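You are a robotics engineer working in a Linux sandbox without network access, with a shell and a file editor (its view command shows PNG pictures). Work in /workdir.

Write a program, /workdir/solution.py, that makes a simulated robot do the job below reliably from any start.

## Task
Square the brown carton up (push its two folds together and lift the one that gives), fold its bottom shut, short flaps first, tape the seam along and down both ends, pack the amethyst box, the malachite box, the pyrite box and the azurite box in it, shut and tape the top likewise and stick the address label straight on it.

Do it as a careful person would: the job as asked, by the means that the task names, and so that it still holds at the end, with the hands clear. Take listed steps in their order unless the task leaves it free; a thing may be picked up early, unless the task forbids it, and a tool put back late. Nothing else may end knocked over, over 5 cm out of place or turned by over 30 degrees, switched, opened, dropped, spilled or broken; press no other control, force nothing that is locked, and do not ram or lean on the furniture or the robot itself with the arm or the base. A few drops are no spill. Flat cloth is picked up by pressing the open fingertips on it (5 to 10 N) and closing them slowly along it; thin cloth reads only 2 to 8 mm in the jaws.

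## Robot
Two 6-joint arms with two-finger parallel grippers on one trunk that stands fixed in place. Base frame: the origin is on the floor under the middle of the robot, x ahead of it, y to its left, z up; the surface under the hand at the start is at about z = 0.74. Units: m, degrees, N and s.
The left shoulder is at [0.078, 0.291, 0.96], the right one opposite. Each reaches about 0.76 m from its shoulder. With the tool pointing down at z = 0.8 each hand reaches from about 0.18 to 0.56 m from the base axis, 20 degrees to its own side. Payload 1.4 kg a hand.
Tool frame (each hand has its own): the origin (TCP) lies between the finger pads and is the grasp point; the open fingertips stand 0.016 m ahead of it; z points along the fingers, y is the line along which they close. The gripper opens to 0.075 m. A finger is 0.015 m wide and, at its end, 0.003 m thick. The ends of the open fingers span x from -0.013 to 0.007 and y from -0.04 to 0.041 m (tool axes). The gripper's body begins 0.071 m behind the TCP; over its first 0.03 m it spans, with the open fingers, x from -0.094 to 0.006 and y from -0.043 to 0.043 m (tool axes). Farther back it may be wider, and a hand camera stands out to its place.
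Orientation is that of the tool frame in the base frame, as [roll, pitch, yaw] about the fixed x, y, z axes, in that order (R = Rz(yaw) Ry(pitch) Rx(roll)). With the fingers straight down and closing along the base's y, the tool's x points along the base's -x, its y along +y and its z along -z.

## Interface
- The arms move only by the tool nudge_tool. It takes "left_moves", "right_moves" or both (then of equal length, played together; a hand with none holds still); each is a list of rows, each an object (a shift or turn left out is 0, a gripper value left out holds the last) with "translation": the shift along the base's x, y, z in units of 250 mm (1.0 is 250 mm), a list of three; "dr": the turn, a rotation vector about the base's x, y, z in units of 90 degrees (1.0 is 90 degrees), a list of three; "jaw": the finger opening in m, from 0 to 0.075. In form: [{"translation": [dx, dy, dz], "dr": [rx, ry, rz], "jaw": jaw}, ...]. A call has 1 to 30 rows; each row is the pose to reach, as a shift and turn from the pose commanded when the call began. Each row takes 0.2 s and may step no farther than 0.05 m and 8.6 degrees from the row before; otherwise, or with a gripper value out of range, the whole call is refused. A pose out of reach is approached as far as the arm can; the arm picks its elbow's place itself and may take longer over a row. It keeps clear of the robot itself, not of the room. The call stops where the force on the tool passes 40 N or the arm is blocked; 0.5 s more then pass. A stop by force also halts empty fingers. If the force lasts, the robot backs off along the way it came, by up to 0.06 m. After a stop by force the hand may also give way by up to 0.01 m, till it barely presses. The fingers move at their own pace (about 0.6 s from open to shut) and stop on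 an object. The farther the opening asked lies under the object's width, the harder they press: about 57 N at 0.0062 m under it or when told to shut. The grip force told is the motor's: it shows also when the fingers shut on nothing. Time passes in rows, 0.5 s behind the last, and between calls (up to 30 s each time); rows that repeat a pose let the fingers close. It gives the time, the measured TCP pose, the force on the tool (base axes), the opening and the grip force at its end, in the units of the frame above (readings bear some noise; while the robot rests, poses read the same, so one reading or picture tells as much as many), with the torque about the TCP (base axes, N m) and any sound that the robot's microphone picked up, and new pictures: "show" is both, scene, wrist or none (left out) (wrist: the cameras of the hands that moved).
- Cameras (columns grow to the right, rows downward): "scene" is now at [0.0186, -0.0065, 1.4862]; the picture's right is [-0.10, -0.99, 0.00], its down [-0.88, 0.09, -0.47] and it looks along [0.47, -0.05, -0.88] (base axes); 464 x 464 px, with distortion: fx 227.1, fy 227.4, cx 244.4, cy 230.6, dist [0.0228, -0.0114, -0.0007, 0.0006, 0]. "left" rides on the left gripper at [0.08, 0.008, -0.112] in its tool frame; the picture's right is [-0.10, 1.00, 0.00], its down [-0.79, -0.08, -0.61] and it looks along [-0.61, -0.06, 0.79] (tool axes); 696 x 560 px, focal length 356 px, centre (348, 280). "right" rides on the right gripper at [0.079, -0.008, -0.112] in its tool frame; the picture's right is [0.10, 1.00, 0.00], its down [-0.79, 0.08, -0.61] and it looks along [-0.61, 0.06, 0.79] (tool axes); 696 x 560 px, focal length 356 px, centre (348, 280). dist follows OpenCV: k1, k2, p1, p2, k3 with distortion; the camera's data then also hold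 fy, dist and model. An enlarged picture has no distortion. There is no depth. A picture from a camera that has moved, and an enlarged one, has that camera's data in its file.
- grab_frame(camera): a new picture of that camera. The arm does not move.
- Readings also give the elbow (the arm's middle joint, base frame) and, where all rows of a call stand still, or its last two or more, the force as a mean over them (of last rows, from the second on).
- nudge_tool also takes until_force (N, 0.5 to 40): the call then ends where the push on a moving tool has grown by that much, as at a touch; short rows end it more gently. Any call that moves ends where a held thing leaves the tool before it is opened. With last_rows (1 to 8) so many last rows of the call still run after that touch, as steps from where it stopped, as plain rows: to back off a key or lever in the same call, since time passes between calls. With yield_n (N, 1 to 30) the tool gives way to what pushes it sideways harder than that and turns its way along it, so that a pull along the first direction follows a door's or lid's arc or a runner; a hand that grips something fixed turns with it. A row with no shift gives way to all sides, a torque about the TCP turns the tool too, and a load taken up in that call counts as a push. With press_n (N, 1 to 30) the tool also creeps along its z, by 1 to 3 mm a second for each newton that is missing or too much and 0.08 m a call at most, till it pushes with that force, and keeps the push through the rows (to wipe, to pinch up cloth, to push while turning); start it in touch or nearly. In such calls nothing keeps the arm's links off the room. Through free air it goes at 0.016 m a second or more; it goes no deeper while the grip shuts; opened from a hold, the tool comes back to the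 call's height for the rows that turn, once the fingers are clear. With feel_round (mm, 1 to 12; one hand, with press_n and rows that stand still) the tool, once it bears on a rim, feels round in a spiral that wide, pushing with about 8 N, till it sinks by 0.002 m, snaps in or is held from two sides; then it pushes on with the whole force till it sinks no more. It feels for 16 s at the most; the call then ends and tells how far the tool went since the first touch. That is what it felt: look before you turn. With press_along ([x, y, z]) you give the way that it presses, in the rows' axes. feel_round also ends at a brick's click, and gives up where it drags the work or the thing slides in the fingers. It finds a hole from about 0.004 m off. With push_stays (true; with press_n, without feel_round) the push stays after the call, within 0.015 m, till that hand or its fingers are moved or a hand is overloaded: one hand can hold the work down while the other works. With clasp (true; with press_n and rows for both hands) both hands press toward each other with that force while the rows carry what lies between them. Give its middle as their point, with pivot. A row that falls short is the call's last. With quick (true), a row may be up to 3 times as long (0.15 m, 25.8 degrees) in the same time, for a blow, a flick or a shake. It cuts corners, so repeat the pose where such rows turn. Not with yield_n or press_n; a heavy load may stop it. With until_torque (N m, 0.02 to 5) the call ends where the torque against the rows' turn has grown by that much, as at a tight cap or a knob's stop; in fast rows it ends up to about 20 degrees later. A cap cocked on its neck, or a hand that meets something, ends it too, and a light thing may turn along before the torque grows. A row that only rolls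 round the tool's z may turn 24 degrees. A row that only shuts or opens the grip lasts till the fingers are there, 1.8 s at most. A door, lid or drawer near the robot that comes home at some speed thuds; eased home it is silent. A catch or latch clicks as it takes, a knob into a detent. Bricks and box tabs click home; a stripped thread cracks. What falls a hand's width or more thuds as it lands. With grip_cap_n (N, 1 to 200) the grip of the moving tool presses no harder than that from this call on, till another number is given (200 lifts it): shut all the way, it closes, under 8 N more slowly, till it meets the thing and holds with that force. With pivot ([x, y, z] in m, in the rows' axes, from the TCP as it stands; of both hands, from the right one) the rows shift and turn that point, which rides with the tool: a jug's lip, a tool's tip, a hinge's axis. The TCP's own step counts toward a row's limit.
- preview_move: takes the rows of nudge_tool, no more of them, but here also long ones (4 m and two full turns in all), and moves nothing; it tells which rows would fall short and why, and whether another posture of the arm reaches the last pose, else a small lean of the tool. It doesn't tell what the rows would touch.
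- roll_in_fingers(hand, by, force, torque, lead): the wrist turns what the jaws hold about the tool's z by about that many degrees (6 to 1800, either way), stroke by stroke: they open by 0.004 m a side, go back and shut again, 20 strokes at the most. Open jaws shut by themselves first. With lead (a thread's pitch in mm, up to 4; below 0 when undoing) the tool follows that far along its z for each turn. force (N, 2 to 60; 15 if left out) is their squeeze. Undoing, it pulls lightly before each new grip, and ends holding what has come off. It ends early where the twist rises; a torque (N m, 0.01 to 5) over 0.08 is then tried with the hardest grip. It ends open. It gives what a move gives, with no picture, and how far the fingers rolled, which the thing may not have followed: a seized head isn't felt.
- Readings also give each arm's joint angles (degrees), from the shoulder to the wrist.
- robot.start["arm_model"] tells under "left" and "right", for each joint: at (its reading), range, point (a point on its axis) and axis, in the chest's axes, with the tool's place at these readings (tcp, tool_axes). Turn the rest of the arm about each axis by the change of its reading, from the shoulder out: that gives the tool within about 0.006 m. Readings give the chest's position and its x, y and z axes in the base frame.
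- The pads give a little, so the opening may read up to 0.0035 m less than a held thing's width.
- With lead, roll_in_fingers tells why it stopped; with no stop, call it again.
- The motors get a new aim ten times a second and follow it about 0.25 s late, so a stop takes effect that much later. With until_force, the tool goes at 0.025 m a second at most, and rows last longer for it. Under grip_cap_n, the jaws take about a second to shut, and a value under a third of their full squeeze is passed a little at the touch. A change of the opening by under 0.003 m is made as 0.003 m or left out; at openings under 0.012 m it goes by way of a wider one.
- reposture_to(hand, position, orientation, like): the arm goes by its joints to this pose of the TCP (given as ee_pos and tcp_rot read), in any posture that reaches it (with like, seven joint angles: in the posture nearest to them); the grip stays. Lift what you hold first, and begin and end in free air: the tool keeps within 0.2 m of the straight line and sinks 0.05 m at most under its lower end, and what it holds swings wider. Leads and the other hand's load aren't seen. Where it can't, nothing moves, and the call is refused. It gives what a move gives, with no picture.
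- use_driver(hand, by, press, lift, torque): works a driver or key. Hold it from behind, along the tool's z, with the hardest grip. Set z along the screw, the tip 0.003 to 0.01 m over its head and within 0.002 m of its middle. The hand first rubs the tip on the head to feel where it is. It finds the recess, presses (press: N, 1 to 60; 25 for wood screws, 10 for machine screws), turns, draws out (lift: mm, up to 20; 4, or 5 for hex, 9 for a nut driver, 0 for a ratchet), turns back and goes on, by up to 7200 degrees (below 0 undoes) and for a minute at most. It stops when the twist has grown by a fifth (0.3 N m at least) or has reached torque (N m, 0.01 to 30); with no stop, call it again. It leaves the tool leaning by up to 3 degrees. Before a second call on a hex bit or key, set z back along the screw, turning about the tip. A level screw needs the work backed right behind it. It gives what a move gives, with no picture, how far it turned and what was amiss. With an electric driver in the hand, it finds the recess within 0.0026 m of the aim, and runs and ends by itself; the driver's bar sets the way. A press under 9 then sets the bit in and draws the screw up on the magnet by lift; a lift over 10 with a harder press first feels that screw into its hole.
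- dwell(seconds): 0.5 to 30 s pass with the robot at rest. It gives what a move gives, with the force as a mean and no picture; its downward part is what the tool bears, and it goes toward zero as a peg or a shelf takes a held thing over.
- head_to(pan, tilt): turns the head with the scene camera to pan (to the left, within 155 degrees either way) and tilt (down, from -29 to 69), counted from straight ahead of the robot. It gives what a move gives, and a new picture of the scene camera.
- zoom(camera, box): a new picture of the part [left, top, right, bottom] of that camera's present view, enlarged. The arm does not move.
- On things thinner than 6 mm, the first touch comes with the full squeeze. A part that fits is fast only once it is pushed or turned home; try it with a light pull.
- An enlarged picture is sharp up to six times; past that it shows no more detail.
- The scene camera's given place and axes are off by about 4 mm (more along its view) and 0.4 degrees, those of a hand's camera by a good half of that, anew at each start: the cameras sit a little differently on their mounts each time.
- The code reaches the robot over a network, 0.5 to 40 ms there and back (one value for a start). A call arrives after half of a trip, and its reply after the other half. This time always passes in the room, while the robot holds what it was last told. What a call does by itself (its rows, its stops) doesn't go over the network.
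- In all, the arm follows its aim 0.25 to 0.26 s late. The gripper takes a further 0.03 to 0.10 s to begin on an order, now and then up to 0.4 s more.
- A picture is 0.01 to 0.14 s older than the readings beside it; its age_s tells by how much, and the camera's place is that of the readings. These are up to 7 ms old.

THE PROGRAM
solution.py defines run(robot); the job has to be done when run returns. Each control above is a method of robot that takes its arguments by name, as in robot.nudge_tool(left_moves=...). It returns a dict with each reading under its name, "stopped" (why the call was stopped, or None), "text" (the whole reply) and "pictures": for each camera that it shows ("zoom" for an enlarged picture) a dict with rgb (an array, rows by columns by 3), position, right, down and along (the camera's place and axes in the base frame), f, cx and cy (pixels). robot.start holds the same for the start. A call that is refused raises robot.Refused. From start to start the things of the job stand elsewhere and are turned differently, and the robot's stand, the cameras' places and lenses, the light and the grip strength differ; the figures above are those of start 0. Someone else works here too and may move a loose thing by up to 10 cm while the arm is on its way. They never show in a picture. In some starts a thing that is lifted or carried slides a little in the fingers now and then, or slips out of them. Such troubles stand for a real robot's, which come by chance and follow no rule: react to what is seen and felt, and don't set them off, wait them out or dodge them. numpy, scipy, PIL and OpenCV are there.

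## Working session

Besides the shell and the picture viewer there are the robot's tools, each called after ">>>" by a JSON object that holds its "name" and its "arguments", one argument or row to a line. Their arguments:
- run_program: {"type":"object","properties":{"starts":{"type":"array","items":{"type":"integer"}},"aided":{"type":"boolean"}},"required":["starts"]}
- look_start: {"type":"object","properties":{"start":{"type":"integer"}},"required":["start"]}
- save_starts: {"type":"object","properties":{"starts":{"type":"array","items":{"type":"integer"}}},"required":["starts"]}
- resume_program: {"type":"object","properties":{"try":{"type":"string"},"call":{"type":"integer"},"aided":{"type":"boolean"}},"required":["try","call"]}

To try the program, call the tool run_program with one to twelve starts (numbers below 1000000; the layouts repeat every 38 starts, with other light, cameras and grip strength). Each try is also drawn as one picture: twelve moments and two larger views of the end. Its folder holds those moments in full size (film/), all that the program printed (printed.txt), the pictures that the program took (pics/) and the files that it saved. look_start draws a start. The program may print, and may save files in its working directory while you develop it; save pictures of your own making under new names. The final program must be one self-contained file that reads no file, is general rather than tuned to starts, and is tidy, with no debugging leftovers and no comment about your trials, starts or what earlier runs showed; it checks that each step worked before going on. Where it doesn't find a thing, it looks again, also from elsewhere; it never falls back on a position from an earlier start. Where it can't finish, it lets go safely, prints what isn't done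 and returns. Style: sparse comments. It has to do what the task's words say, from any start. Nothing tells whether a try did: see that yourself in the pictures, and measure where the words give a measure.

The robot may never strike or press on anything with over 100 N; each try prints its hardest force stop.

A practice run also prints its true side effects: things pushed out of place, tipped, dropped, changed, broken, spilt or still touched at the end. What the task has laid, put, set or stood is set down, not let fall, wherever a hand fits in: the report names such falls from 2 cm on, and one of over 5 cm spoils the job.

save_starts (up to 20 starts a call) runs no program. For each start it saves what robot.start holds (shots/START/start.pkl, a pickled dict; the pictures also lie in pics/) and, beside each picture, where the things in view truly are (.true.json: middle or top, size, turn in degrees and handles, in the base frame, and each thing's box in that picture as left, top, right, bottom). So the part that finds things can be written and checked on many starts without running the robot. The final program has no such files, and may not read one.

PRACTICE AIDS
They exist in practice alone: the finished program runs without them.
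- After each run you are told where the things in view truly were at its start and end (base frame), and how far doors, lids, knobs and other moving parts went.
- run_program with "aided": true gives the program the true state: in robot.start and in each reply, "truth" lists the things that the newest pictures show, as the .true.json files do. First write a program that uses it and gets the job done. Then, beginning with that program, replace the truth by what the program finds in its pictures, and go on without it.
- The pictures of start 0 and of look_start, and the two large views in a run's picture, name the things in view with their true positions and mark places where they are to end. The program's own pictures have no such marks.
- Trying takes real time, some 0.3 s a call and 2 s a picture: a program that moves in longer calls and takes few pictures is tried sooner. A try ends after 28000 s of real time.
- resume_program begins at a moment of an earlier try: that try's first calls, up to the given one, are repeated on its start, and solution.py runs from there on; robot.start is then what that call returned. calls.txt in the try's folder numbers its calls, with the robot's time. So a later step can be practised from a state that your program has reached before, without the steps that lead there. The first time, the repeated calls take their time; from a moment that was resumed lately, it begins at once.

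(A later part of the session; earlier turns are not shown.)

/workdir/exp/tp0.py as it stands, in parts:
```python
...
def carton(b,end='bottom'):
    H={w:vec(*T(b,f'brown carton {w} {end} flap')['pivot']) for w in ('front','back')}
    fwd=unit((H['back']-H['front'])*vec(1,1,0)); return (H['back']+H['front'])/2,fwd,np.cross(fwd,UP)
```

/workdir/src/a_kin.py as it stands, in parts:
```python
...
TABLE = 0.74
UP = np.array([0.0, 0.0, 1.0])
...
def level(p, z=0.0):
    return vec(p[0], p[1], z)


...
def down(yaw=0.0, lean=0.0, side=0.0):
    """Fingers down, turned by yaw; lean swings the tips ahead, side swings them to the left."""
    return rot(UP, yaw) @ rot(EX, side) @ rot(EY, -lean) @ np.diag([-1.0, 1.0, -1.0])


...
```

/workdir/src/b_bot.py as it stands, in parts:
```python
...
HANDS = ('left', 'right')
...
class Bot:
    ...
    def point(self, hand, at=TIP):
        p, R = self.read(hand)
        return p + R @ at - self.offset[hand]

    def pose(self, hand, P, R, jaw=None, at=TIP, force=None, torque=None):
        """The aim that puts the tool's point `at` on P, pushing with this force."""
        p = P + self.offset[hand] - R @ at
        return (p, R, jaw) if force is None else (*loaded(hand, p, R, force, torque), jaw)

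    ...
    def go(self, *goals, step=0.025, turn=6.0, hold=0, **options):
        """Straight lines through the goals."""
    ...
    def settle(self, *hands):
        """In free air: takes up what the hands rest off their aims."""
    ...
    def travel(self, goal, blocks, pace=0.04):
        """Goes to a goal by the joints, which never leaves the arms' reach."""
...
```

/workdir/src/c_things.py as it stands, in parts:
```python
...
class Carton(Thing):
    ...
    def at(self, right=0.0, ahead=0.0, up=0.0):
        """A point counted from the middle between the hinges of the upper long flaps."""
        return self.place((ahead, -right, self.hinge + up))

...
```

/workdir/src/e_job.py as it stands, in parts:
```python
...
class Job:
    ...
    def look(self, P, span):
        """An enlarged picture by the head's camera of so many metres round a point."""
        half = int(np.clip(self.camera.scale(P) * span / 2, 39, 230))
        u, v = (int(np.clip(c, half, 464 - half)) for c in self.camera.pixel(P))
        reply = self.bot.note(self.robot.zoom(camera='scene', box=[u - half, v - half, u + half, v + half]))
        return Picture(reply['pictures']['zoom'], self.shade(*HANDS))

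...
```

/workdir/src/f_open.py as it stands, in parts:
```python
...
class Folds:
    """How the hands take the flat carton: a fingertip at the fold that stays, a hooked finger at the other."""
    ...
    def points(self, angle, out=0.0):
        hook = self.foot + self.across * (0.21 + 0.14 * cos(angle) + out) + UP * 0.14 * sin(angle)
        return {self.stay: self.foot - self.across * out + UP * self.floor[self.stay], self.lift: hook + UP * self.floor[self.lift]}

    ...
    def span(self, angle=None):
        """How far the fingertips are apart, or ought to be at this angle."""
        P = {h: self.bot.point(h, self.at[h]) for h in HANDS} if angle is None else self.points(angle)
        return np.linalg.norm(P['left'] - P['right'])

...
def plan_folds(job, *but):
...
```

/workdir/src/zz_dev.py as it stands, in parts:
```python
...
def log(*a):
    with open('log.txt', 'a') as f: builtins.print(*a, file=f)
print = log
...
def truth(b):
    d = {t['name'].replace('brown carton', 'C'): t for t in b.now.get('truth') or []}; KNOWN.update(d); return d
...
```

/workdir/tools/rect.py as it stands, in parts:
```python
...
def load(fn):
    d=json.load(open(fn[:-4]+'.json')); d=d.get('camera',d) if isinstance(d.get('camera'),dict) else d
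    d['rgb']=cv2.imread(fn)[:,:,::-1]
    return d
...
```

```bash
cd /workdir && cat src/f_open.py
```

```text
# ------------------------------------------------------ opening the carton

HOOK_JAW = 0.07


class Folds:
    """How the hands take the flat carton: a fingertip at the fold that stays, a hooked finger at the other."""

    def __init__(self, bot, carton, along, lean):
        self.bot, self.along, self.lean = bot, along, lean
        self.stay, self.lift = ('right', 'left') if carton.turned else ('left', 'right')
        self.side = SIDE[self.stay]
        self.yaw, self.across = carton.yaw, carton.right * self.side
        self.foot = carton.place((along, 0, TABLE)) - self.across * 0.175
        self.at = {self.stay: vec(-0.003, -0.003 * self.side, 0.016), self.lift: vec(-0.003, -HOOK_JAW / 2 * self.side, 0.016)}
        self.floor = {self.stay: 0.0, self.lift: 0.008}

    def points(self, angle, out=0.0):
        hook = self.foot + self.across * (0.21 + 0.14 * cos(angle) + out) + UP * 0.14 * sin(angle)
        return {self.stay: self.foot - self.across * out + UP * self.floor[self.stay], self.lift: hook + UP * self.floor[self.lift]}

    def goal(self, angle, force=0.0, out=0.0, up=0.0, bear=0.0):
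        P = self.points(angle, out)
        push = unit(P[self.stay] - P[self.lift]) * force
        slant = np.interp(angle, (20, 70), (16, 34))
        return {self.stay: self.bot.pose(self.stay, P[self.stay] + UP * up, down(self.yaw, self.lean, -slant * self.side), 0,
                                         self.at[self.stay], self.across * force - UP * bear),
                self.lift: self.bot.pose(self.lift, P[self.lift] + UP * up, down(self.yaw, self.lean, 16 * self.side), HOOK_JAW,
                                         self.at[self.lift], push)}

    def span(self, angle=None):
        """How far the fingertips are apart, or ought to be at this angle."""
        P = {h: self.bot.point(h, self.at[h]) for h in HANDS} if angle is None else self.points(angle)
        return np.linalg.norm(P['left'] - P['right'])

    def clearance(self, blocks):
        return min(gap(*self.bot.balls(h, pose), blocks) for h, pose in self.goal(0, out=0.012).items())


def plan_folds(job, *but):
    blocks = job.blocks(job.carton, *but)

    def merit(folds):
        reach = min(room(h, pose) for angle, force, up in ((0, 0, 0.05), (10, 16, 0), (90, 4, 0))
                    for h, pose in folds.goal(angle, force, up=up).items())
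        return min(folds.clearance(blocks), 0.012) * 2000 + 3 * min(reach, 12) - abs(folds.along) * 100 - folds.lean * 0.2
    return max((Folds(job.bot, job.carton, along, lean) for along in np.arange(-0.04, 0.041, 0.01) for lean in (0, 10, 20)), key=merit)


def place_for_tube(job, tube_now):
    """The nearest the lying carton can be slid to the work spot, with room to lean it over."""
    blocks, side = job.blocks(job.carton), -1 if tube_now.turned else 1
    ideal = job.spot + vec(0.03 * side, -0.04, 0)
    rim = np.array([(x, y * side, z, r) for x in np.linspace(-0.118, 0.118, 9)
                    for y, z, r in ((-0.135, 0.76, 0.012), (-0.1, 0.75, 0.0), (0.11, 0.75, 0.0), (0.145, 0.78, 0.0), (0.18, 0.812, 0.0))]
                   + [(x, y, 0.75, 0.0) for x in (-0.118, 0.118) for y in np.linspace(-0.1, 0.1, 7)])

    def cost(trial):
        half = replace(trial, centre=(trial.centre + tube_now.centre) / 2, yaw=(trial.yaw + tube_now.yaw) / 2)
        free = min(gap(trial.place(rim[:, :3]), rim[:, 3], blocks), gap(half.place(rim[rim[:, 2] < 0.755, :3]), 0, blocks) + 0.008)
        return (apart(trial.centre, ideal) + abs(trial.yaw) * 0.002 + 20 * max(0, 0.015 - free)
                + 10 * max(0, job.table_from + 0.09 - trial.centre[0]) + 0.2 * apart(trial.centre, tube_now.centre))
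    return min((replace(tube_now, centre=tube_now.centre + vec(x, y, 0), yaw=tube_now.yaw * k)
                for x in np.arange(-0.08, 0.081, 0.02) for y in np.arange(-0.12, 0.141, 0.02) for k in (1, 0.5, 0)), key=cost)


def push_open(job):
    bot = job.bot
    for _ in range(3):
        before, folds = job.carton, plan_folds(job)
        job.travel(folds.goal(0, out=0.012, up=0.05))
        bot.settle(*HANDS)
        pic = job.look(level(before.centre, 0.76), 0.52)
        job.see_hands(pic, *HANDS)
        job.carton, score = fit(pic, before, 0.02, 6)
        if score > 0.42:
            break
        job.park()
        job.carton = job.find('carton', find_flat, before, 0.6)
    folds = Folds(bot, job.carton, folds.along, folds.lean)
    stay, lift = folds.stay, folds.lift

    # The fingertips feel for the table; the hook then stands level with the fold.
    folds.floor = {h: 0.0 for h in HANDS}
    bot.go(folds.goal(0, out=0.012, up=0.015))
    bot.go(folds.goal(0, out=0.012, up=-0.012), step=0.007)
    folds.floor = {h: bot.point(h, folds.at[h])[2] - TABLE for h in HANDS}
    folds.floor[lift] += (0.009, 0.011, 0.007, 0.013)[job.attempt % 4]
    height = folds.points(0)[lift][2]
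    for out in (0.011, 0.008, 0.005, 0.003):
        bot.go(folds.goal(0, out=out, bear=1))
        miss = height - bot.point(lift, folds.at[lift])[2]
        folds.floor[lift] += np.clip(miss * 0.7, -0.003, 0.003)
    bot.go(*[folds.goal(0, force, bear=3) for force in (0, 4, 8, 12)], step=0.012, turn=4)
    flat, more = folds.span(), 0.0
    for angle, force in ((8, 18), (20, 18), (30, 14), (45, 10), (60, 7), (75, 5), (92, 3)):
        for _ in range(3):
            bot.go(folds.goal(angle, force + more, bear=2), step=0.012, turn=4)
            lag = folds.span() - folds.span(angle)
            if lag < -0.05:
                raise Trouble('a finger slipped off its fold')
            if lag < 0.008:
                break
            more = min(more + 150 * lag, 10)
        more *= 0.7
        if angle == 45 and flat - folds.span() < 0.008 or lag > 0.04:
            bot.go(*[folds.goal(a, 6, bear=2) for a in (30, 15, 0)], folds.goal(0, out=0.012), folds.goal(0, out=0.012, up=0.05), step=0.012)
            raise Trouble('the carton did not open')

    foot = bot.point(stay, folds.at[stay])
    lying = Carton(level(foot + folds.across * 0.107 - heading(folds.yaw) * folds.along), folds.yaw, 'lying', before.turned)
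    job.carton = lying
    there, goals = place_for_tube(job, lying), []
    folds.floor[stay] += 0.005
    for t in np.linspace(0, 1, 6):
        job.carton = replace(lying, centre=lying.centre + (there.centre - lying.centre) * t, yaw=lying.yaw + (there.yaw - lying.yaw) * t)
        folds.yaw, folds.across = job.carton.yaw, job.carton.right * folds.side
        folds.foot = job.carton.place((folds.along, 0, TABLE)) - folds.across * 0.107
        goals.append(folds.goal(92, 3.5))
    bot.go(*goals, step=0.012, turn=3)

    # The hook's other finger bears on the top and leans the carton past square, so that it springs back to square.
    at = folds.at[lift] * vec(1, -1, 1)
    start = level(bot.point(lift, at), 0.888)
    bot.go({lift: lean_pose(bot, lift, start, 90, job.carton.yaw, folds.lean, at, 8)}, step=0.01)
    away = bot.pose(stay, folds.foot - folds.across * 0.012, down(folds.yaw, folds.lean, -34 * folds.side), 0, folds.at[stay])
    bot.go({stay: away}, {stay: (away[0] + UP * 0.05 - folds.across * 0.01, away[1], 0)})
    job.park(stay)
    lean_over(job, lift, start, folds.lean, at)


def lean_pose(bot, hand, start, angle, yaw, lean, at, force):
    over = heading(yaw + 90) * -SIDE[hand]
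    return bot.pose(hand, start - over * 0.14 * cos(angle) + UP * 0.14 * (sin(angle) - 1), down(yaw, lean, -8 * SIDE[hand]), None, at,
                    -UP * force + over * force * 0.2 * (angle < 125))


def lean_over(job, hand, start, lean, at):
    bot, yaw = job.bot, job.carton.yaw
    bot.go(*[{hand: lean_pose(bot, hand, start, a, yaw, lean, at, 8)} for a in (105, 120, 132, 142)], step=0.012)
    bot.wait(10)
    bot.go(*[{hand: lean_pose(bot, hand, start + UP * up, a, yaw, lean, at, force)}
             for a, up, force in ((125, 0, 3), (110, 0.002, 0), (95, 0.004, 0), (85, 0.008, 0), (80, 0.05, 0))], step=0.012)


def square_up(job):
    if job.carton.stance == 'flat':
        push_open(job)
    job.park()
    job.see_carton()


@dataclass(frozen=True, eq=False)
class Clasp:
    """Closed fingertips on both end walls.

    pitch turns the hands about the line between them. The right one is set off by askew and the left one
    against it, so that their push shears the carton.
    """
    point: np.ndarray
    yaw: float
    pitch: float = 0.0
    askew: tuple = (0, 0, 0)

    def goal(self, bot, force=0.0, out=0.0, up=0.0, bear=0.0):
        goal, turn = {}, rot(UP, self.yaw)
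        for h, s in SIDE.items():
            P = self.point + turn @ (EY * (LENGTH / 2 + 0.0025 + out) - self.askew) * s + UP * up
            goal[h] = bot.pose(h, P, turn @ rot(EY, self.pitch) @ down(0, 0, -32 * s), 0, vec(0, -0.003 * s, 0.015),
                               turn @ EY * -s * force + UP * bear)
        return goal


def take_by_ends(job, grip, force, **how):
    """Clasps the carton at a point that is counted from its middle."""
    def clasp():
        return Clasp(job.carton.middle + rot(UP, job.carton.yaw) @ grip, job.carton.yaw, **how)
    bot = job.bot
    job.hover(lambda: clasp().goal(bot, out=0.025), 0.03)
    bot.go(clasp().goal(bot, out=0.02))
    bot.settle(*HANDS)
    bot.go(clasp().goal(bot), clasp().goal(bot, force), step=0.008)
    return clasp()


def let_go(bot, clasp):
    bot.go(clasp.goal(bot), clasp.goal(bot, out=0.025), step=0.01)
    bot.go(clasp.goal(bot, out=0.045, up=0.03))


def tip_over(job, grip, askew=(0, 0, 0), **state):
    """Lifts the carton off its middle, so that it swings a quarter turn, and sets it down on the work spot."""
    bot, force, turn = job.bot, 3.5, rot(EY, -90 * np.sign(grip[0]))
    first, last = (-22, 6) if grip[0] < 0 else (6, -26)
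    start = take_by_ends(job, grip, force, pitch=first, askew=askew)
    job.carton = replace(job.carton, centre=job.spot, yaw=0, skew=0, **state)
    end = Clasp(job.carton.middle + turn @ grip, 0, last, turn @ askew)
    top = end.point[2] + 0.03
    over = Clasp(level((start.point + end.point) / 2, top), start.yaw / 2, first, (askew + 2 * end.askew) / 3)
    bot.go(over.goal(bot, force, bear=0.35), end.goal(bot, force, up=0.03, bear=0.35), step=0.007, turn=3)
    bot.go(end.goal(bot, force, up=0.012, bear=0.35), end.goal(bot, force), step=0.008)
    let_go(bot, end)
    job.see_carton()


def stand_up(job):
    """The fingertips bear against the creases, which would let the carton sag."""
    job.front_is_near = not job.carton.turned
    way = 1 if job.front_is_near else -1
    tip_over(job, EX * -0.026 * way, UP * 0.007 * way, stance='bottom up')
    straighten(job)


def turn_upright(job):
    tip_over(job, vec(-0.042, 0, -0.01), stance='lying')
    tip_over(job, EX * -0.03, stance='upright', flaps=UNFOLDED)
    job.front_is_near = not job.front_is_near
    straighten(job)


def straighten(job):
    """Slides the standing carton back to the work spot, and square, where it has drifted."""
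    for _ in range(3):
        skew = job.carton.skew
        if not job.carton.differs(Thing(job.spot, 0), 0.018, 7) and -5 < skew < 8:
            return
        askew = EX * (0.022 if skew < -3 else -0.006 if skew > 6 else 0.007 * (job.carton.stance == 'bottom up'))
        take_by_ends(job, np.zeros(3), 3, askew=askew)
        job.carton = replace(job.carton, centre=job.spot, yaw=0, skew=0)
        there = Clasp(job.carton.middle, 0, askew=askew)
        job.bot.go(there.goal(job.bot, 3), step=0.01, turn=3)
        let_go(job.bot, there)
        job.see_carton()


def cheeks(bot, M, yaw, force=0.0, out=0.0):
    """Closed fingertips on both long walls, for any yaw from 0 to -180."""
    def through(*values):
        return np.interp(-yaw, (0, 90, 180), values)
    more = max(0, M[0] - 0.39) * 250
    axes = {'left': down(through(0, -10, 0), through(33, 18, 25 + more), through(-33, -35, -47)),
            'right': down(0, through(5 + more, 10, 33), 33)}
    return {h: bot.pose(h, M - heading(yaw) * SIDE[h] * (WIDTH / 2 + 0.008 + out) - UP * 0.018, axes[h], 0,
                        force=heading(yaw) * SIDE[h] * force) for h in HANDS}


def turn_round(job):
    """Turns the shut carton end for end."""
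    bot = job.bot
    job.hover(lambda: cheeks(bot, job.carton.at(), job.carton.yaw, out=0.025), 0.045)
    M, yaw = job.carton.at(), job.carton.yaw
    there = level(job.spot, M[2])
    bot.go(cheeks(bot, M, yaw, out=0.025))
    bot.settle(*HANDS)
    bot.go(cheeks(bot, M, yaw), cheeks(bot, M, yaw, 3), step=0.012)
    bot.go(*[cheeks(bot, M + (there - M) * t, yaw + (-190 - yaw) * t, 3) for t in np.linspace(0, 1, 30)[1:]], turn=7)
    free = cheeks(bot, there, -190, out=0.02)
    bot.go(free, {h: raised(pose, 0.045) for h, pose in free.items()}, step=0.015)
    job.front_is_near = not job.front_is_near
    job.carton = replace(job.carton, centre=job.spot, yaw=10)
    job.park()
    job.see_carton(wide=True)
    straighten(job)
```

```bash
cd /workdir && cat src/d_eye.py src/g_flaps.py src/z_run.py
```

```text
# ------------------------------------------------------------------ vision

class Picture:
    """An undistorted picture; shade holds balls (middles, radii) that may hide things in it."""

    def __init__(self, data, shade=None):
        self.eye = vec(*data['position'])
        self.axes = np.array([data['right'], data['down'], data['along']], float)
        self.f, self.cx, self.cy = data['f'], data['cx'], data['cy']
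        self.rgb = data['rgb'].astype(np.float32)
        self.shade = shade
        self.slopes = {}
        log = np.log(cv2.GaussianBlur(self.rgb, (0, 0), 0.8) + 4)
        red, yellow, light = log[..., 0] - log[..., 1], log[..., 1] - log[..., 2], log[..., 1]
        wood = (red > 0.04) & (red < 0.4) & (yellow > 0.17) & (yellow < 0.62) & (light > 3.8)
        wood = wood if wood.mean() > 0.02 else light > 0
        # Wood and card set the white balance: grey things come out at 0, 0.
        self.red = red - np.median(red[wood]) + 0.19
        self.yellow = yellow - np.median(yellow[wood]) + 0.35
        self.light = light - np.median(light[wood])

    def pixel(self, P):
        d = (np.asarray(P) - self.eye) @ self.axes.T
        z = np.maximum(d[..., 2], 1e-3)
        return np.stack([self.cx + self.f * d[..., 0] / z, self.cy + self.f * d[..., 1] / z], axis=-1)

    def point(self, pixels, z):
        pixels = np.asarray(pixels, float)
        u, v = (pixels[..., 0] - self.cx) / self.f, (pixels[..., 1] - self.cy) / self.f
        ray = np.stack([u, v, np.ones_like(u)], axis=-1) @ self.axes
        return self.eye + ray * ((z - self.eye[2]) / np.minimum(ray[..., 2], -1e-3))[..., None]

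    def scale(self, P):
        return self.f / max((np.asarray(P) - self.eye) @ self.axes[2], 0.05)

    def sample(self, image, P):
        uv = self.pixel(P).astype(np.float32)
        flat = uv.reshape(-1, uv.shape[-2], 2)
        out = np.concatenate([cv2.remap(image, flat[i:i + 30000], None, cv2.INTER_LINEAR) for i in range(0, len(flat), 30000)])
        return out.reshape(uv.shape[:-1] + image.shape[2:])

    def shows(self, P, parts=()):
        """Which points are inside the picture and hidden neither by the arms nor by these cuboids."""
        uv = self.pixel(P)
        seen = (uv > 3).all(axis=1) & (uv < np.array(self.rgb.shape[1::-1]) - 4).all(axis=1)
        sight = self.eye - P
        if self.shade is not None:
            middles, radii = self.shade
            d = middles[None] - P[:, None]
            t = np.clip(np.einsum('nmk,nk->nm', d, sight) / (sight ** 2).sum(axis=1)[:, None], 0, 1)
            seen &= (np.linalg.norm(d - t[..., None] * sight[:, None], axis=2) > radii).all(axis=1)
        for centre, half, R in parts:
            start, way, half = (P - centre) @ R, sight @ R + 1e-12, np.maximum(half - 0.0004, 1e-5)
            t0, t1 = (-half - start) / way, (half - start) / way
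            seen &= np.maximum(np.minimum(t0, t1).max(axis=1), 0) >= np.maximum(t0, t1).min(axis=1)
        return seen

    def edges(self, blur):
        """The colour structure tensor, scaled so that a step of any width reads as its height."""
        blur = round(max(blur, 0.7) * 2) / 2
        if blur not in self.slopes:
            tones = np.dstack([self.light, 0.8 * self.yellow, 2.5 * (self.red - 0.45 * self.yellow)]).astype(np.float32)
            tones = cv2.GaussianBlur(tones, (0, 0), blur) * np.float32(2.5 * np.hypot(blur, 1.1))
            gy, gx = np.gradient(tones, axis=(0, 1))
            self.slopes[blur] = np.dstack([(gx * gx).sum(axis=2), (gx * gy).sum(axis=2), (gy * gy).sum(axis=2)])
        return self.slopes[blur]

    def mask(self, colour):
        r, y, light = self.red, self.yellow, self.light
        return {'amethyst': lambda: (y < -0.16) & (r > 0.06),
                'azurite': lambda: (y < -0.2) & (r < -0.08) & (r < -0.25 * y - 0.16),
                'malachite': lambda: (r < -0.18) & (y > 0.06),
                'pyrite': lambda: (y > 0.52) & (r < 0.3 * y),
                'red': lambda: (r > 0.5) & (y < 0.4 * r),
                'white': lambda: (np.hypot(r, y) < 0.15) & (light > -0.15)}[colour]()


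def blobs(mask, least):
    contours = cv2.findContours(mask.astype(np.uint8), cv2.RETR_EXTERNAL, cv2.CHAIN_APPROX_NONE)[0]
    return [c[:, 0] for c in contours if len(c) >= least]


def footprint(pic, outline, z):
    """Middle, yaw, length and width of the least rectangle round an outline that lies at this height."""
    (x, y), (a, b), yaw = cv2.minAreaRect(pic.point(outline, z)[:, :2].astype(np.float32) * 1000)
    return vec(x, y, 0) / 1000, wrap(yaw + 90 * (b > a), 180), max(a, b) / 1000, min(a, b) / 1000


def cuboid_edges(centre, half, R):
    corners = centre + (CORNERS * half) @ R.T
    return [(corners[i], corners[j]) for i, j in itertools.combinations(range(8), 2)
            if np.abs(CORNERS[i] - CORNERS[j]).sum() == 2 and np.linalg.norm(corners[i] - corners[j]) > 0.006]


def dots(lines, pitch):
    """Points along the lines, and the direction at each."""
    points, ways = [], []
    for p, q in lines:
        n = max(1, round(np.linalg.norm(q - p) / pitch))
        points.append(p + np.outer((np.arange(n) + 0.5) / n, q - p))
        ways.append(np.tile(unit(q - p), (n, 1)))
    return np.vstack(points), np.vstack(ways)


def outline(pic, thing, pitch, chosen=slice(None)):
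    """Dots on those edges of a thing that the picture can show, in the thing's own axes."""
    parts = thing.parts()
    points, ways = dots([e for part in parts[chosen] for e in cuboid_edges(*part)] + thing.marks(), pitch)
    seen = pic.shows(thing.place(points), [(thing.place(c), half, rot(UP, thing.yaw) @ R) for c, half, R in parts])
    return points[seen], ways[seen]


def evidence(pic, P, ways, blur, shifts):
    """For each shift, how well (0 to 1) the picture has edges along the ways at the points."""
    along = pic.pixel(P + ways * 0.002) - pic.pixel(P)
    tx, ty = (along / np.linalg.norm(along, axis=1, keepdims=True)).T
    J = pic.sample(pic.edges(blur * pic.scale(P.mean(axis=0))), P[None] + shifts[:, None])
    across = J[..., 0] * ty * ty - 2 * J[..., 1] * tx * ty + J[..., 2] * tx * tx
    step = np.sqrt(np.maximum(across - 2 * (J[..., 0] + J[..., 2] - across), 0))
    return (step / (step + 0.1)).mean(axis=1)


def fit(pic, thing, reach=0.012, swing=6.0, rise=0.0):
    """Shifts and turns a thing till its edges match the picture; gives it with its score."""
    size = max(np.linalg.norm(half[:2]) for _, half, _ in thing.bulk())
    score = 0.0
    for step in (size / 30, size / 80, size / 250):
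        points, ways = outline(pic, thing, size / 12)
        if len(points) < 12:
            return thing, 0.0
        turn = np.degrees(step / size) * 1.3
        line, lift, yaws = (np.arange(-np.ceil(a / b), np.ceil(a / b) + 0.5) * b
                            for a, b in ((reach, step), (rise, step * 2), (swing, turn)))
        shifts = np.stack(np.meshgrid(line, line, lift), axis=-1).reshape(-1, 3)
        scores = np.array([evidence(pic, thing.centre + points @ rot(UP, thing.yaw + a).T,
                                    ways @ rot(UP, thing.yaw + a).T, step * 0.7, shifts) for a in yaws])
        i, j = np.unravel_index(scores.argmax(), scores.shape)
        thing, score = replace(thing, centre=thing.centre + shifts[j], yaw=thing.yaw + yaws[i]), scores[i, j]
        reach, swing, rise = step * 1.2, turn * 1.2, rise and step * 2
    return thing, score


def best_fit(tries, least):
    thing, score = max(tries, key=lambda t: t[1], default=(None, 0))
    return thing if score >= least else None


def on_table(P):
    return 0.12 < P[0] < 0.8 and -0.8 < P[1] < 0.62


def find_flat(pics):
    """The flat carton, by the two dark slots between its upper flaps."""
    tries = []
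    for pic in pics:
        size = int(0.011 * pic.scale((0.4, -0.15, TABLE))) | 1
        dark = cv2.morphologyEx(pic.light, cv2.MORPH_BLACKHAT, np.ones((size, size), np.uint8))
        for slot in blobs((dark > 0.3) & (pic.yellow > 0.15), 30):
            middle, yaw, length, width = footprint(pic, slot, TABLE + 0.011)
            if 0.04 < length < 0.085 and width < 0.012 and on_table(middle):
                for end, turned in itertools.product((1, -1), (False, True)):
                    centre = middle - rot(UP, yaw) @ vec(0.082 * end, -0.035 if turned else 0.035, 0)
                    tries.append(fit(pic, Carton(centre, yaw, 'flat', turned), 0.012, 4))
    return best_fit(tries, 0.4)


def find_box(pics, name, rise=0.0):
    tries = []
    for pic in pics:
        lid = cv2.morphologyEx(pic.mask(name).astype(np.uint8), cv2.MORPH_CLOSE, np.ones((5, 5), np.uint8))
        for blob in blobs(lid, 60):
            middle, yaw, length, width = footprint(pic, blob, TABLE + BOX[2] - 0.004)
            if 0.045 < length < 0.095 and 0.03 < width < 0.075 and on_table(middle):
                tries += [fit(pic, Box(middle, yaw + a), 0.009, 14, rise) for a in ((0, 90) if length < width * 1.15 else (0,))]
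    return best_fit(tries, 0.45)


def find_label(pics):
    tries = []
    for pic in pics:
        size = int(0.008 * pic.scale((0.55, 0.15, LABEL_Z))) | 1
        kernel = cv2.getStructuringElement(cv2.MORPH_ELLIPSE, (size, size))
        paper = np.zeros(pic.light.shape, np.uint8)
        cv2.fillPoly(paper, blobs(pic.mask('white'), 60), 1)
        for blob in blobs(cv2.morphologyEx(paper, cv2.MORPH_OPEN, kernel), 60):
            middle, yaw, length, width = footprint(pic, blob, LABEL_Z)
            if abs(length - LABEL[0]) < 0.02 and abs(width - LABEL[1]) < 0.015 and on_table(middle):
                tries.append(fit(pic, Label(middle, yaw), 0.006, 4))
    return best_fit(tries, 0.5)


def find_gun(pics):
    """The tape gun, by its red hub and its red handle."""
    tries = []
    for pic in pics:
        reds = blobs(cv2.morphologyEx(pic.mask('red').astype(np.uint8), cv2.MORPH_OPEN, np.ones((7, 7), np.uint8)), 60)
        hubs = [f[0] for f in (footprint(pic, r, 0.795) for r in reds) if 0.055 < f[3] and f[2] < 0.09]
        handles = [f[0] for f in (footprint(pic, r, GUN_Z) for r in reds) if 0.1 < f[2] < 0.17 and f[3] < 0.06]
        for hub, handle in itertools.product(hubs, handles):
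            if abs(apart(hub, handle) - apart(ROLL, HANDLE)) < 0.025:
                yaw = yaw_of(hub - handle) - yaw_of(ROLL - HANDLE)
                tries.append(fit(pic, Gun(hub - rot(UP, yaw) @ ROLL, yaw), 0.006, 5))
    return best_fit(tries, 0.3)


def fit_flaps(pic, carton, which=(NEAR, FAR, RIGHT, LEFT)):
    """Finds the angles of the upper flaps, one after the other."""
    for k in which:
        def score(angle):
            trial = replace(carton, flaps=carton.flaps[:k] + (angle,) + carton.flaps[k + 1:])
            points, ways = outline(pic, trial, 0.008, slice(3 * k + 1, 3 * k + 2))
            if len(points) < 5:
                return 0
            match = evidence(pic, trial.place(points), ways @ rot(UP, trial.yaw).T, 0.001, np.zeros((1, 3)))[0]
            return (match - 0.2) * np.sqrt(len(points))
        angle = max(np.arange(-12, 93 if k in (NEAR, FAR) else 118, 2.0), key=score)
        carton = replace(carton, flaps=carton.flaps[:k] + (angle,) + carton.flaps[k + 1:])
    return carton


def find_carton(pic, guess, wide):
    carton, score = fit(pic, guess, 0.11 if wide else 0.025, 45 if wide else 12)
    if guess.stance != 'upright' and guess.flaps[NEAR] < 30:
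        for skews, reach, swing in ((np.arange(-24, 25, 8), 0.008, 8), (np.arange(-3, 4, 3), 0.003, 2)):
            carton, score = max((fit(pic, replace(carton, skew=carton.skew + a), reach, swing) for a in skews), key=lambda t: t[1])
    return replace(carton, yaw=wrap(carton.yaw, 180)) if score > 0.3 else None


# ------------------------------------------------------------------- flaps

def short_flaps(bot, carton, angle, force):
    """The inner fingertip of each open hand on its short flap."""
    goal, reach = {}, np.interp(angle, (30, 80), (0.056, 0.046))
    for h in HANDS:
        s = SIDE[h]
        inward = carton.right * s
        way, push = inward * sin(angle) + UP * cos(angle), inward * cos(angle) - UP * sin(angle)
        R = down(carton.yaw, 14, -s * np.interp(angle, (30, 110), (24, 4)))
        goal[h] = bot.pose(h, carton.at(-s * LENGTH / 2, -0.022, -0.004) + way * reach - push * 0.006, R, 0.075,
                           vec(-0.003, -s * 0.039, 0.013), push * force)
    return goal


def fold_short_flaps(job):
    """Folds both in and nips each to its wall for a while, which sets the crease so far that they stay down."""
    bot = job.bot
    job.hover(lambda: short_flaps(bot, job.carton, -25, 0), 0.03)
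    carton = job.carton

    def nip(depth, jaw, force):
        return {h: bot.pose(h, carton.at(-SIDE[h] * 0.102, -0.022, -depth), down(carton.yaw, 14, -4 * SIDE[h]), jaw, force=-UP * force)
                for h in HANDS}
    bot.go(short_flaps(bot, carton, -20, 0))
    bot.settle(*HANDS)
    bot.go(*[short_flaps(bot, carton, a, f) for a, f in ((-5, 0), (5, 2), (20, 3.5), (40, 4), (60, 4.5), (80, 4.5), (100, 4), (125, 4))], step=0.01)
    for jaw in (0.055, 0.03, 0.014):
        bot.go(nip(0.036, jaw, 2), hold=2, grip_cap_n=12)
    bot.wait(12)
    bot.go(nip(0.03, 0.075, 1), hold=3)
    bot.go(*[short_flaps(bot, carton, a, 0) for a in (110, 90, 70)], step=0.008)
    bot.go({h: bot.shifted(h, UP * 0.06) for h in HANDS})
    job.carton = replace(carton, flaps=(0, 98, 0, 98))


def long_flaps(carton, angle):
    """For each hand the place of its fingertip, its axes and the way that it pushes: left the near flap, right the far one."""
    reach, thick = np.interp(angle, (50, 90), (0.057, 0.05)), np.interp(angle, (0, 90), (0.010, 0.006))
    more = max(0, carton.centre[0] - 0.39) * 250
    touch = {}
    for h, lean in (('left', 12), ('right', 10 + more)):
        s = SIDE[h]
        inward = carton.ahead * s
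        way, push = inward * sin(angle) + UP * cos(angle), inward * cos(angle) - UP * sin(angle)
        hinge = carton.at(-s * np.interp(angle, (50, 85), (0, 0.012)), -s * WIDTH / 2)
        touch[h] = hinge + way * reach - push * thick, down(carton.yaw, lean, -33 * s), push
    return touch


def fold_long_flaps(job):
    bot = job.bot
    force = {h: 0.0 for h in HANDS}

    def goal(angle, share=1.0):
        return {h: bot.pose(h, P, R, 0, force=push * force[h] * share) for h, (P, R, push) in long_flaps(job.carton, angle).items()}
    job.hover(lambda: goal(-22), 0.04)
    bot.go(goal(-20))
    bot.settle(*HANDS)
    for angle, least in ((-5, 0), (3, 2), (12, 4), (24, 5), (36, 5), (48, 5), (60, 5), (75, 5), (90, 5)):
        force = {h: max(force[h], least) for h in HANDS}
        for _ in range(3):
            bot.go(goal(angle), step=0.012)
            lag = {h: (P - bot.point(h)) @ push for h, (P, _, push) in long_flaps(job.carton, angle).items()}
            if angle > 0:
                force = {h: np.clip(force[h] + 100 * lag[h], 0, 11) for h in HANDS}
            if max(lag.values()) < 0.008:
                break
        if max(lag.values()) > 0.024:
            bot.go(goal(0, 0.3), goal(-20, 0), step=0.01)
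            raise Trouble('the long flaps catch on the short ones')
    bot.wait(12)
    bot.go(goal(80, 0.7), goal(65, 0.3), goal(50, 0), goal(30, 0), step=0.008)
    bot.go({h: bot.shifted(h, UP * 0.04) for h in HANDS})
    job.carton = replace(job.carton, flaps=(54, 98, 54, 98))


def fold_shut(job):
    fold_short_flaps(job)
    job.see_carton()
    straighten(job)
    fold_long_flaps(job)
    job.park()
    job.see_carton()
    straighten(job)


STEPS = (survey, square_up, stand_up, fold_shut)


def run(robot):
    job = Job(robot)
    for step in STEPS:
        step(job)
```

```bash
cd /workdir && cat src/zz_dev.py tools/build.py tools/logs.sh tools/mv.sh tools/vis.py; cat /tmp/x.py; ls; ls runs 2>/dev/null | tail -5
```

```text
import pickle, glob, builtins, traceback, os
np.set_printoptions(precision=3, suppress=True, linewidth=200)
def log(*a):
    with open('log.txt', 'a') as f: builtins.print(*a, file=f)
print = log
KNOWN = {}
def truth(b):
    d = {t['name'].replace('brown carton', 'C'): t for t in b.now.get('truth') or []}; KNOWN.update(d); return d
def tcarton(d):
    for a, c in (('C', 'C back wall'), ('C left wall', 'C right wall'), ('C left top flap', 'C right top flap'), ('C left bottom flap', 'C right bottom flap'), ('C front top flap', 'C back top flap'), ('C front bottom flap', 'C back bottom flap')):
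        if a in d and c in d: k = 'pivot' if 'flap' in a else 'centre'; return (vec(*d[a][k]) + vec(*d[c][k])) / 2
def tstate(b):
    d = truth(b); m = tcarton(d); s = '' if m is None else 'C' + mm(m)
    if 'C' in d: s += f" y{d['C']['yaw']:.0f} t{d['C']['tilt']}"
    g = lambda n: f"{d[n]['now']:.0f}" if n in d else '?'
    s += ' W' + g('C left wall')
    for e in ('bottom', 'top'): s += f' {e[0].upper()}' + '/'.join(g(f'C {w} {e} flap') for w in ('left', 'right', 'front', 'back'))
    return s
def mm(v): return '[' + ' '.join(f'{x*1000:.0f}' for x in v) + ']'
def caller():
    return '<'.join(f.name for f in traceback.extract_stack()[::-1] if f.name[0] not in '<_' and f.name not in ('caller', 'go', 'play', 'run', 'look', 'attempt'))[:48]
_play = Bot.play
def _p(self, paths, **o):
    for h, path in paths.items():
        w = min(path, key=lambda p: room(h, p))
        if room(h, w) < 1.5: log('   !! reach', caller(), h, round(room(h, w)), np.round(joints(h, w[0], w[1])[0]))
    try: _play(self, paths, **o)
    finally:
        with open('moves.txt', 'a') as f: builtins.print(f"{self.now['t']:.0f}", caller()[:30], *[f"{h[0]}{mm(self.point(h))} e{mm(self.read(h)[0]-self.aim[h][0])} w{self.width(h)*1000:.0f}" for h in paths], tstate(self), self.now.pop('sound', ''), file=f)
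Bot.play = _p
_Pic = Picture.__init__
def _pi(self, data, shade=None): _Pic(self, data, shade); self.data = data
Picture.__init__ = _pi
SHOTS = []
def _keep(job, pic, kind):
    os.makedirs('looks', exist_ok=True); b = job.bot
    n = f"looks/{b.now['t']:07.1f}_{len(SHOTS):03d}.pkl"; SHOTS.append(n)
    pickle.dump(dict(data=pic.data, shade=pic.shade, who=caller(), kind=kind, now={k: v for k, v in b.now.items() if k not in ('pictures', 'text')},
                     offset={h: v.copy() for h, v in b.offset.items()}, things=freeze(dict(carton=job.carton, gun=job.gun, label=job.label, **job.boxes))), open(n, 'wb'))
    return pic
def freeze(o):
    if isinstance(o, Thing): return ('THING', type(o).__name__, dict(o.__dict__))
    if isinstance(o, Picture): return ('PIC', o.data)
    if isinstance(o, dict): return {k: freeze(v) for k, v in o.items()}
    return o
def thaw(o):
    if isinstance(o, tuple) and len(o) and isinstance(o[0], str) and o[0] == 'THING': return globals()[o[1]](**o[2])
    if isinstance(o, tuple) and len(o) and isinstance(o[0], str) and o[0] == 'PIC': return Picture(o[1])
    if isinstance(o, dict): return {k: thaw(v) for k, v in o.items()}
    return o
_look, _lookf, _see = Job.look, Job.look_from, Job.see_carton
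Job.look = lambda self, *a: _keep(self, _look(self, *a), 'scene')
Job.look_from = lambda self, h: _keep(self, _lookf(self, h), h)
_fc = find_carton
def find_carton(pic, guess, wide):
    r = _fc(pic, guess, wide); b = JOB.bot; m = tcarton(truth(b))
    e = '' if r is None or m is None else mm((r.centre + KNOWN.get('cam', 0) - m)[:2])
    sc = fit(pic, r or guess, 0.001, 0.5)[1]
    log(f"  {b.now['t']:.0f} see {caller()[12:]}", r and f'{mm(r.centre[:2])} y{r.yaw:.0f} s{r.skew:.0f}', f'sc{sc:.2f} err{e}', tstate(b))
    return r
def _key(b): return (round(b.now['t'], 1), *b.now['left_ee_pos'], *b.now['right_ee_pos'])
def run(robot):
    global JOB
    job = JOB = Job(robot); b = job.bot; first = 0
    if b.now['t'] > 1:
        for fn in sorted(glob.glob('/workdir/runs/*/ck_*.pkl'))[::-1]:
            ck = pickle.load(open(fn, 'rb'))
            if abs(ck['key'][0] - b.now['t']) < 0.35 and np.allclose(ck['key'][1:], _key(b)[1:], atol=0.0012):
                job.__dict__.update(thaw(ck['job'])); b.__dict__.update(ck['bot']); KNOWN.update(ck['known']); first = ck['i']; log('resumed', fn); break
        else: log('NO CHECKPOINT'); return
    for i, step in enumerate(STEPS):
        if i < first: continue
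        pickle.dump(dict(key=_key(b), i=i, known=KNOWN, job=freeze({k: v for k, v in job.__dict__.items() if k not in ('robot', 'bot')}),
                         bot={k: v for k, v in b.__dict__.items() if k not in ('robot', 'now')}), open(f'ck_{i:02d}.pkl', 'wb'))
        if i >= LAST: break
        log(f"== {i} {step.__name__} t={b.now['t']}")
        try: DO(job, step)
        except Exception as e:
            log('FAILED', repr(e) if isinstance(e, Trouble) else traceback.format_exc()[-900:]); log(tstate(b)); job.look((0.42, -0.1, 0.8), 0.8); return
        if i == 0 and b.now.get('truth'):
            d = truth(b); es = [vec(*d[n + ' box']['centre']) - k.centre for n, k in job.boxes.items() if n + ' box' in d]
            KNOWN['cam'] = level(np.mean(es, axis=0)) if es else np.zeros(3)
            if CHEAT:
                for h in HANDS: b.offset[h] = KNOWN['cam'].copy()
            log('  cam', mm(KNOWN['cam'][:2]), 'flat', mm(job.carton.centre[:2]), round(job.carton.yaw), job.carton.turned, 'spot', mm(job.spot[:2]), 'edge', round(job.table_from, 2), 'gun', mm(job.gun.centre[:2]), round(job.gun.yaw))
    log('end', b.now['t'], tstate(b))
def DO(job, step):
    for job.attempt in range(4):
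        try: return step(job)
        except Trouble as e:
            log('  TROUBLE', e)
            if step is not square_up or job.attempt == 3: raise
LAST = 99; CHEAT = True
#!/usr/bin/env python3
# build.py            final program;   build.py dev [python lines...]   with the dev hooks
import sys,glob
parts=[f for f in sorted(glob.glob('/workdir/src/*.py')) if len(sys.argv)>1 or 'zz_' not in f]
s=''.join(open(f).read() for f in parts)+''.join(a+'\n' for a in sys.argv[2:])
compile(s,'solution.py','exec')
open('/workdir/solution.py','w').write(s)
print('built',len(s.splitlines()),'lines')
#!/bin/bash
# logs.sh [run number] : logs of the newest run (env W width, G grep -v pattern)
cd /workdir/runs; n=${1:-$(ls | tail -1 | cut -d_ -f1)}
for d in ${n}_*; do echo "##### $d"; grep -v "${G:-^XXX}" $d/log.txt | cut -c1-${W:-150}; tail -5 $d/printed.txt 2>/dev/null | grep -v '^$' | cut -c1-200; done
#!/bin/bash
# mv.sh [run_start] : compact moves
cd /workdir/runs; d=${1:-$(ls | tail -1)}
awk '{ $2=substr($2,1,12); print}' $d/moves.txt | sed -e 's/ e\[[^]]*\]//g' | cut -c1-${W:-150}
import glob,pickle,time,sys,json
exec(''.join(open(f).read() for f in sorted(glob.glob('/workdir/src/[a-x]*.py'))))
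np.set_printoptions(precision=4,suppress=True,linewidth=200)
def draw(pic,things,k=1.0,pitch=0.006):
    im=cv2.resize(np.clip(pic.rgb,0,255).astype('u1'),None,fx=k,fy=k,interpolation=cv2.INTER_CUBIC)
    for t in things:
        if t is None: continue
        for u,v in pic.pixel(t.place(outline(pic,t,pitch)[0])): cv2.circle(im,(int(((u+.5)*k-.5)*8),int(((v+.5)*k-.5)*8)),5,(0,255,255),-1,cv2.LINE_AA,3)
    return im
def sheet(ims,cols,w=None,fn='/tmp/m.png'):
    h0,w0=ims[0].shape[:2]; w=w or w0; ims=[cv2.resize(i,(w,w*h0//w0),interpolation=cv2.INTER_AREA) for i in ims]
    while len(ims)%cols: ims.append(ims[0]*0)
    cv2.imwrite(fn,np.vstack([np.hstack(ims[i:i+cols]) for i in range(0,len(ims),cols)])[:,:,::-1])
def test(job):
    bot=job.bot; f0=plan_folds(job); stay,lift=f0.stay,f0.lift; sg=SIG
    class F(Folds):
        def goal(self, angle, force=0.0, out=0.0, up=0.0, bear=0.0):
            g=Folds.goal(self,angle,force,out,up,bear); P=self.points(angle,out); push=unit(P[stay]-P[lift])*force
            g[lift]=bot.pose(lift,P[lift]+UP*up,down(self.yaw,self.lean,sg*self.side),0,self.at[lift],push-UP*bear*(angle==0))
            return g
    folds=F(bot,job.carton,f0.along,f0.lean); folds.at[lift]=vec(-0.003,0.005*folds.side,0.006); folds.floor[lift]=0.012
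    job.travel(folds.goal(0,out=0.012,up=0.05)); bot.settle(*HANDS)
    bot.go(folds.goal(0,out=0.012,up=0.015)); bot.go(folds.goal(0,out=0.012,up=-0.012),step=0.007)
    folds.floor={h:bot.point(h,folds.at[h])[2]-TABLE for h in HANDS}
    def st(t):
        S=[np.degrees(np.arcsin((rot(UP,-folds.yaw)@bot.read(h)[1])[1,2]))*folds.side for h in (stay,lift)]
        log(f'{t:6s}',*[mm(bot.point(h,folds.at[h])) for h in (stay,lift)],f'span{folds.span()*1000:.0f} sig{S[0]:.0f},{S[1]:.0f}',tstate(bot)[:30])
    job.look(level(job.carton.centre,0.76),0.5); st('down')
    bot.go(folds.goal(0,out=0.012,bear=2),folds.goal(0,out=-0.012,bear=2),step=0.006); st('slid')
    bot.go(*[folds.goal(0,f,bear=3) for f in (6,12,16)],step=0.012,turn=4); st('16')
    for angle, force in ((8,16),(20,14),(30,12),(45,9)):
        bot.go(folds.goal(angle,force,bear=2),step=0.012,turn=4); st(f'{angle} {force}')
SIG=-8
STEPS=(survey,test)
exp
old
pics
runs
shots
solution.py
src
start0
tools
067_start1
067_start4
067_start7
068_start1
068_start7
```

```bash
cd /workdir && ls shots | head -50 | tr '\n' ' '; python3 - <<'E'
import json,glob
for s in (4,1):
    f=glob.glob(f'/workdir/shots/{s}/pics/*scene*.true.json')[0]
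    d=json.load(open(f))
    d=d if isinstance(d,list) else d.get('things',d)
    for t in d:
        if 'carton' in t['name'] and ('flap' not in t['name'] or 'top' in t['name']): print({k:v for k,v in t.items() if k not in('box',)})
    print()
E
cat runs/068_start1/log.txt runs/068_start7/log.txt | cut -c1-140
```

```text
0 1 10 11 12 13 14 15 16 17 18 19 2 20 21 22 23 24 25 26 27 28 29 3 30 31 32 33 34 35 36 37 4 5 6 7 8 9 {'name': 'brown carton', 'centre': [0.43, -0.035, 0.742], 'size': [0.21, 0.096, 0.004], 'yaw': -90.0, 'tilt': 0, 'foot_top_z': [0.74, 0.743]}
{'name': 'brown carton inside', 'top': [0.387, -0.035, 0.813], 'size': [0.198, 0.128], 'yaw': -90.0}
{'name': 'brown carton left wall', 'centre': [0.429, 0.0, 0.748], 'moves': 'turns', 'axis': [-1.0, 0.0, 0.0], 'pivot': [0.43, -0.07, 0.749], 'now': 2.0, 'shut_open': [90.0, 0.0]}
{'name': 'brown carton back wall', 'centre': [0.43, -0.175, 0.751], 'moves': 'turns', 'axis': [-1.0, 0.0, 0.0], 'pivot': [0.43, -0.28, 0.749], 'now': 178.0, 'shut_open': [90.0, 0.0]}
{'name': 'brown carton left top flap', 'centre': [0.509, 0.0, 0.748], 'handles': [[0.537, 0.0, 0.748]], 'moves': 'turns', 'axis': [0.0, 1.0, -0.03], 'pivot': [0.474, 0.0, 0.748], 'now': 0.0, 'shut_open': [90.0, 0.0]}
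{'name': 'brown carton front top flap', 'centre': [0.513, -0.035, 0.742], 'handles': [[0.541, -0.035, 0.742]], 'moves': 'turns', 'axis': [0.0, -1.0, 0.0], 'pivot': [0.478, -0.035, 0.742], 'now': 0.0, 'shut_open': [90.0, 0.0]}
{'name': 'brown carton back top flap', 'centre': [0.513, -0.175, 0.751], 'handles': [[0.541, -0.175, 0.751]], 'moves': 'turns', 'axis': [0.0, 1.0, 0.0], 'pivot': [0.478, -0.175, 0.751], 'now': 0.0, 'shut_open': [90.0, 0.0]}

{'name': 'brown carton', 'centre': [0.452, -0.073, 0.742], 'size': [0.21, 0.096, 0.004], 'yaw': -83.0, 'tilt': 0, 'foot_top_z': [0.74, 0.743]}
{'name': 'brown carton inside', 'top': [0.41, -0.078, 0.813], 'size': [0.198, 0.128], 'yaw': -83.0}
{'name': 'brown carton left wall', 'centre': [0.448, -0.038, 0.748], 'moves': 'turns', 'axis': [-0.99, -0.12, 0.0], 'pivot': [0.456, -0.108, 0.749], 'now': 2.0, 'shut_open': [90.0, 0.0]}
{'name': 'brown carton left top flap', 'centre': [0.527, -0.029, 0.748], 'handles': [[0.554, -0.026, 0.748]], 'moves': 'turns', 'axis': [-0.12, 0.99, -0.03], 'pivot': [0.492, -0.033, 0.748], 'now': 0.0, 'shut_open': [90.0, 0.0]}
{'name': 'brown carton back wall', 'centre': [0.468, -0.212, 0.751], 'moves': 'turns', 'axis': [-0.99, -0.12, 0.0], 'pivot': [0.48, -0.316, 0.749], 'now': 178.0, 'shut_open': [90.0, 0.0]}
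{'name': 'brown carton front top flap', 'centre': [0.535, -0.063, 0.742], 'handles': [[0.562, -0.06, 0.742]], 'moves': 'turns', 'axis': [0.12, -0.99, 0.0], 'pivot': [0.5, -0.067, 0.742], 'now': 0.0, 'shut_open': [90.0, 0.0]}
{'name': 'brown carton back top flap', 'centre': [0.552, -0.202, 0.751], 'handles': [[0.579, -0.199, 0.751]], 'moves': 'turns', 'axis': [-0.12, 0.99, 0.0], 'pivot': [0.516, -0.206, 0.751], 'now': 0.0, 'shut_open': [90.0, 0.0]}

== 0 survey t=0.0
  cam [5 2] flat [456 -143] 7 False spot [370 -80] edge 0.25 gun [516 -537] 3
== 1 test t=5.2
down   [424 41 741] [471 -330 747] span373 sig-16,-8 C[460 -142 746] y-83 t0 W2 B0/
slid   [425 32 742] [470 -315 747] span351 sig-14,-9 C[460 -142 746] y-83 t0 W2 B0/
16     [431 14 745] [467 -307 747] span323 sig-19,-7 C[458 -138 746] y-83 t0 W2 B0/
8 16   [430 14 745] [464 -307 758] span323 sig-19,-7 C[456 -138 752] y-83 t2 W2 B0/
20 14  [430 15 745] [464 -304 787] span324 sig-19,-7 C[456 -136 766] y-83 t6 W2 B0/
30 12  [429 16 745] [466 -299 810] span324 sig-22,-7 C[456 -134 777] y-83 t10 W2 B0
45 9   [428 19 746] [466 -290 843] span326 sig-27,-10 C[456 -130 794] y-82 t16 W2 B0
end 22.2 C[456 -130 794] y-82 t16 W2 B0/?/0/0 T0/?/0/0
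== 0 survey t=0.0
  cam [1 5] flat [460 -143] 13 True spot [350 -140] edge 0.28 gun [479 -501] 35
== 1 test t=4.5
down   [466 -335 743] [379 25 753] span370 sig-15,-7 C[460 -134 746] W2 B0/-0/?/0 T
slid   [467 -331 744] [379 21 752] span363 sig-12,-10 C[460 -134 746] W2 B0/-0/?/0 T
16     [450 -306 744] [382 12 754] span325 sig-19,-7 C[461 -128 746] W2 B0/-0/?/0 T
8 16   [450 -306 744] [383 11 764] span324 sig-19,-7 C[462 -128 750] W4 B0/-0/?/0 T
20 14  [451 -308 744] [388 5 797] span324 sig-19,-7 C[464 -132 767] W19 B0/-0/?/0 
30 12  [451 -310 744] [392 -4 820] span320 sig-21,-6 C[467 -138 778] W30 B0/-2/?/5 
45 9   [451 -313 743] [397 -31 854] span308 sig-25,-6 C[471 -153 796] W48 B0/-1/?/1 
end 21.6 C[471 -153 796] W48 B0/-1/?/1 T3/?/0/-0
```

```bash
cd /workdir && cat > exp/gr1.py <<'E'
def test(job):
    bot=job.bot; f0=plan_folds(job); stay,lift=f0.stay,f0.lift
    P=dict(slant=16)
    class F(Folds):
        def goal(self, angle, force=0.0, out=0.0, up=0.0, bear=0.0):
            g=Folds.goal(self,angle,force,out,up,bear); Q=self.points(angle,out)
            g[stay]=bot.pose(stay,Q[stay]+UP*up,down(self.yaw,self.lean,-P['slant']*self.side),0,self.at[stay],self.across*force-UP*bear)
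            return g
    folds=F(bot,job.carton,f0.along,LEAN); log('along',f0.along,'lean',f0.lean)
    def W():
        d=truth(bot); return d['C left wall']['now'] if 'C left wall' in d else -1
    def z(h): return (bot.point(h,folds.at[h])[2]-TABLE)
    job.travel(folds.goal(0,out=0.012,up=0.05)); bot.settle(*HANDS)
    job.look(level(job.carton.centre,0.76),0.5)
    for slant in SLANTS:
        P['slant']=slant
        folds.floor={h:0.0 for h in HANDS}
        bot.go(folds.goal(0,out=0.014,up=0.015)); bot.go(folds.goal(0,out=0.014,up=-0.012),step=0.007)
        base={h:z(h) for h in HANDS}
        for hh in HEIGHTS:
            folds.floor={stay:base[stay],lift:base[lift]+hh}
            # hook pushes the carton back a little, then backs off
            bot.go({stay:folds.goal(0,out=0.02,bear=1)[stay]})
            folds.floor[lift]=base[lift]+0.004
            bot.go({lift:folds.goal(0,out=0.01)[lift]},{lift:folds.goal(0,out=-0.004)[lift]},{lift:folds.goal(0,out=0.006)[lift]},step=0.007)
            folds.floor[lift]=base[lift]+hh
            for it in range(10):
                bot.go({lift:folds.goal(0,out=0.006)[lift]})
                miss=base[lift]+hh-z(lift)
                if abs(miss)<0.0006: break
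                folds.floor[lift]+=np.clip(miss*0.8,-0.003,0.003)
            h0=z(lift)-base[lift]; foot=folds.foot.copy(); folds.foot=foot+folds.across*0.006
            bot.go({stay:folds.goal(0,out=0.012,bear=3)[stay]})
            bot.go({stay:folds.goal(0,3,out=-0.008,bear=3)[stay]},step=0.006)
            s=f'sl{slant} h{hh*1000:.0f} it{it} h0 {h0*1000:.1f} c{(z(lift)-base[lift])*1000:.1f} a{(z(stay)-base[stay])*1000:.1f} sp{folds.span()*1000:.0f}|'
            for f in (5,10,16):
                bot.go(folds.goal(0,f,bear=3),step=0.012,turn=4)
            s+=f' c{(z(lift)-base[lift])*1000:.1f} a{(z(stay)-base[stay])*1000:.1f} sp{folds.span()*1000:.0f} W{W():.0f}'
            for a in (3,6):
                if W()>4: break
                bot.go(folds.goal(a,16,bear=3),step=0.012,turn=4); s+=f' W{W():.0f}'
            bot.go(folds.goal(0,10,bear=3),folds.goal(-2,4,bear=3),folds.goal(-2,0,bear=3),folds.goal(0,0,out=0.008,bear=1),step=0.012,turn=4)
            folds.foot=foot
            log(s,f'-> W{W():.0f}')
SLANTS=(14,24,34); HEIGHTS=(0.005,0.007,0.009,0.011); LEAN=0
STEPS=(survey,test)
E
python3 tools/build.py dev "$(cat exp/gr1.py)"
```

```text
built 1359 lines
```

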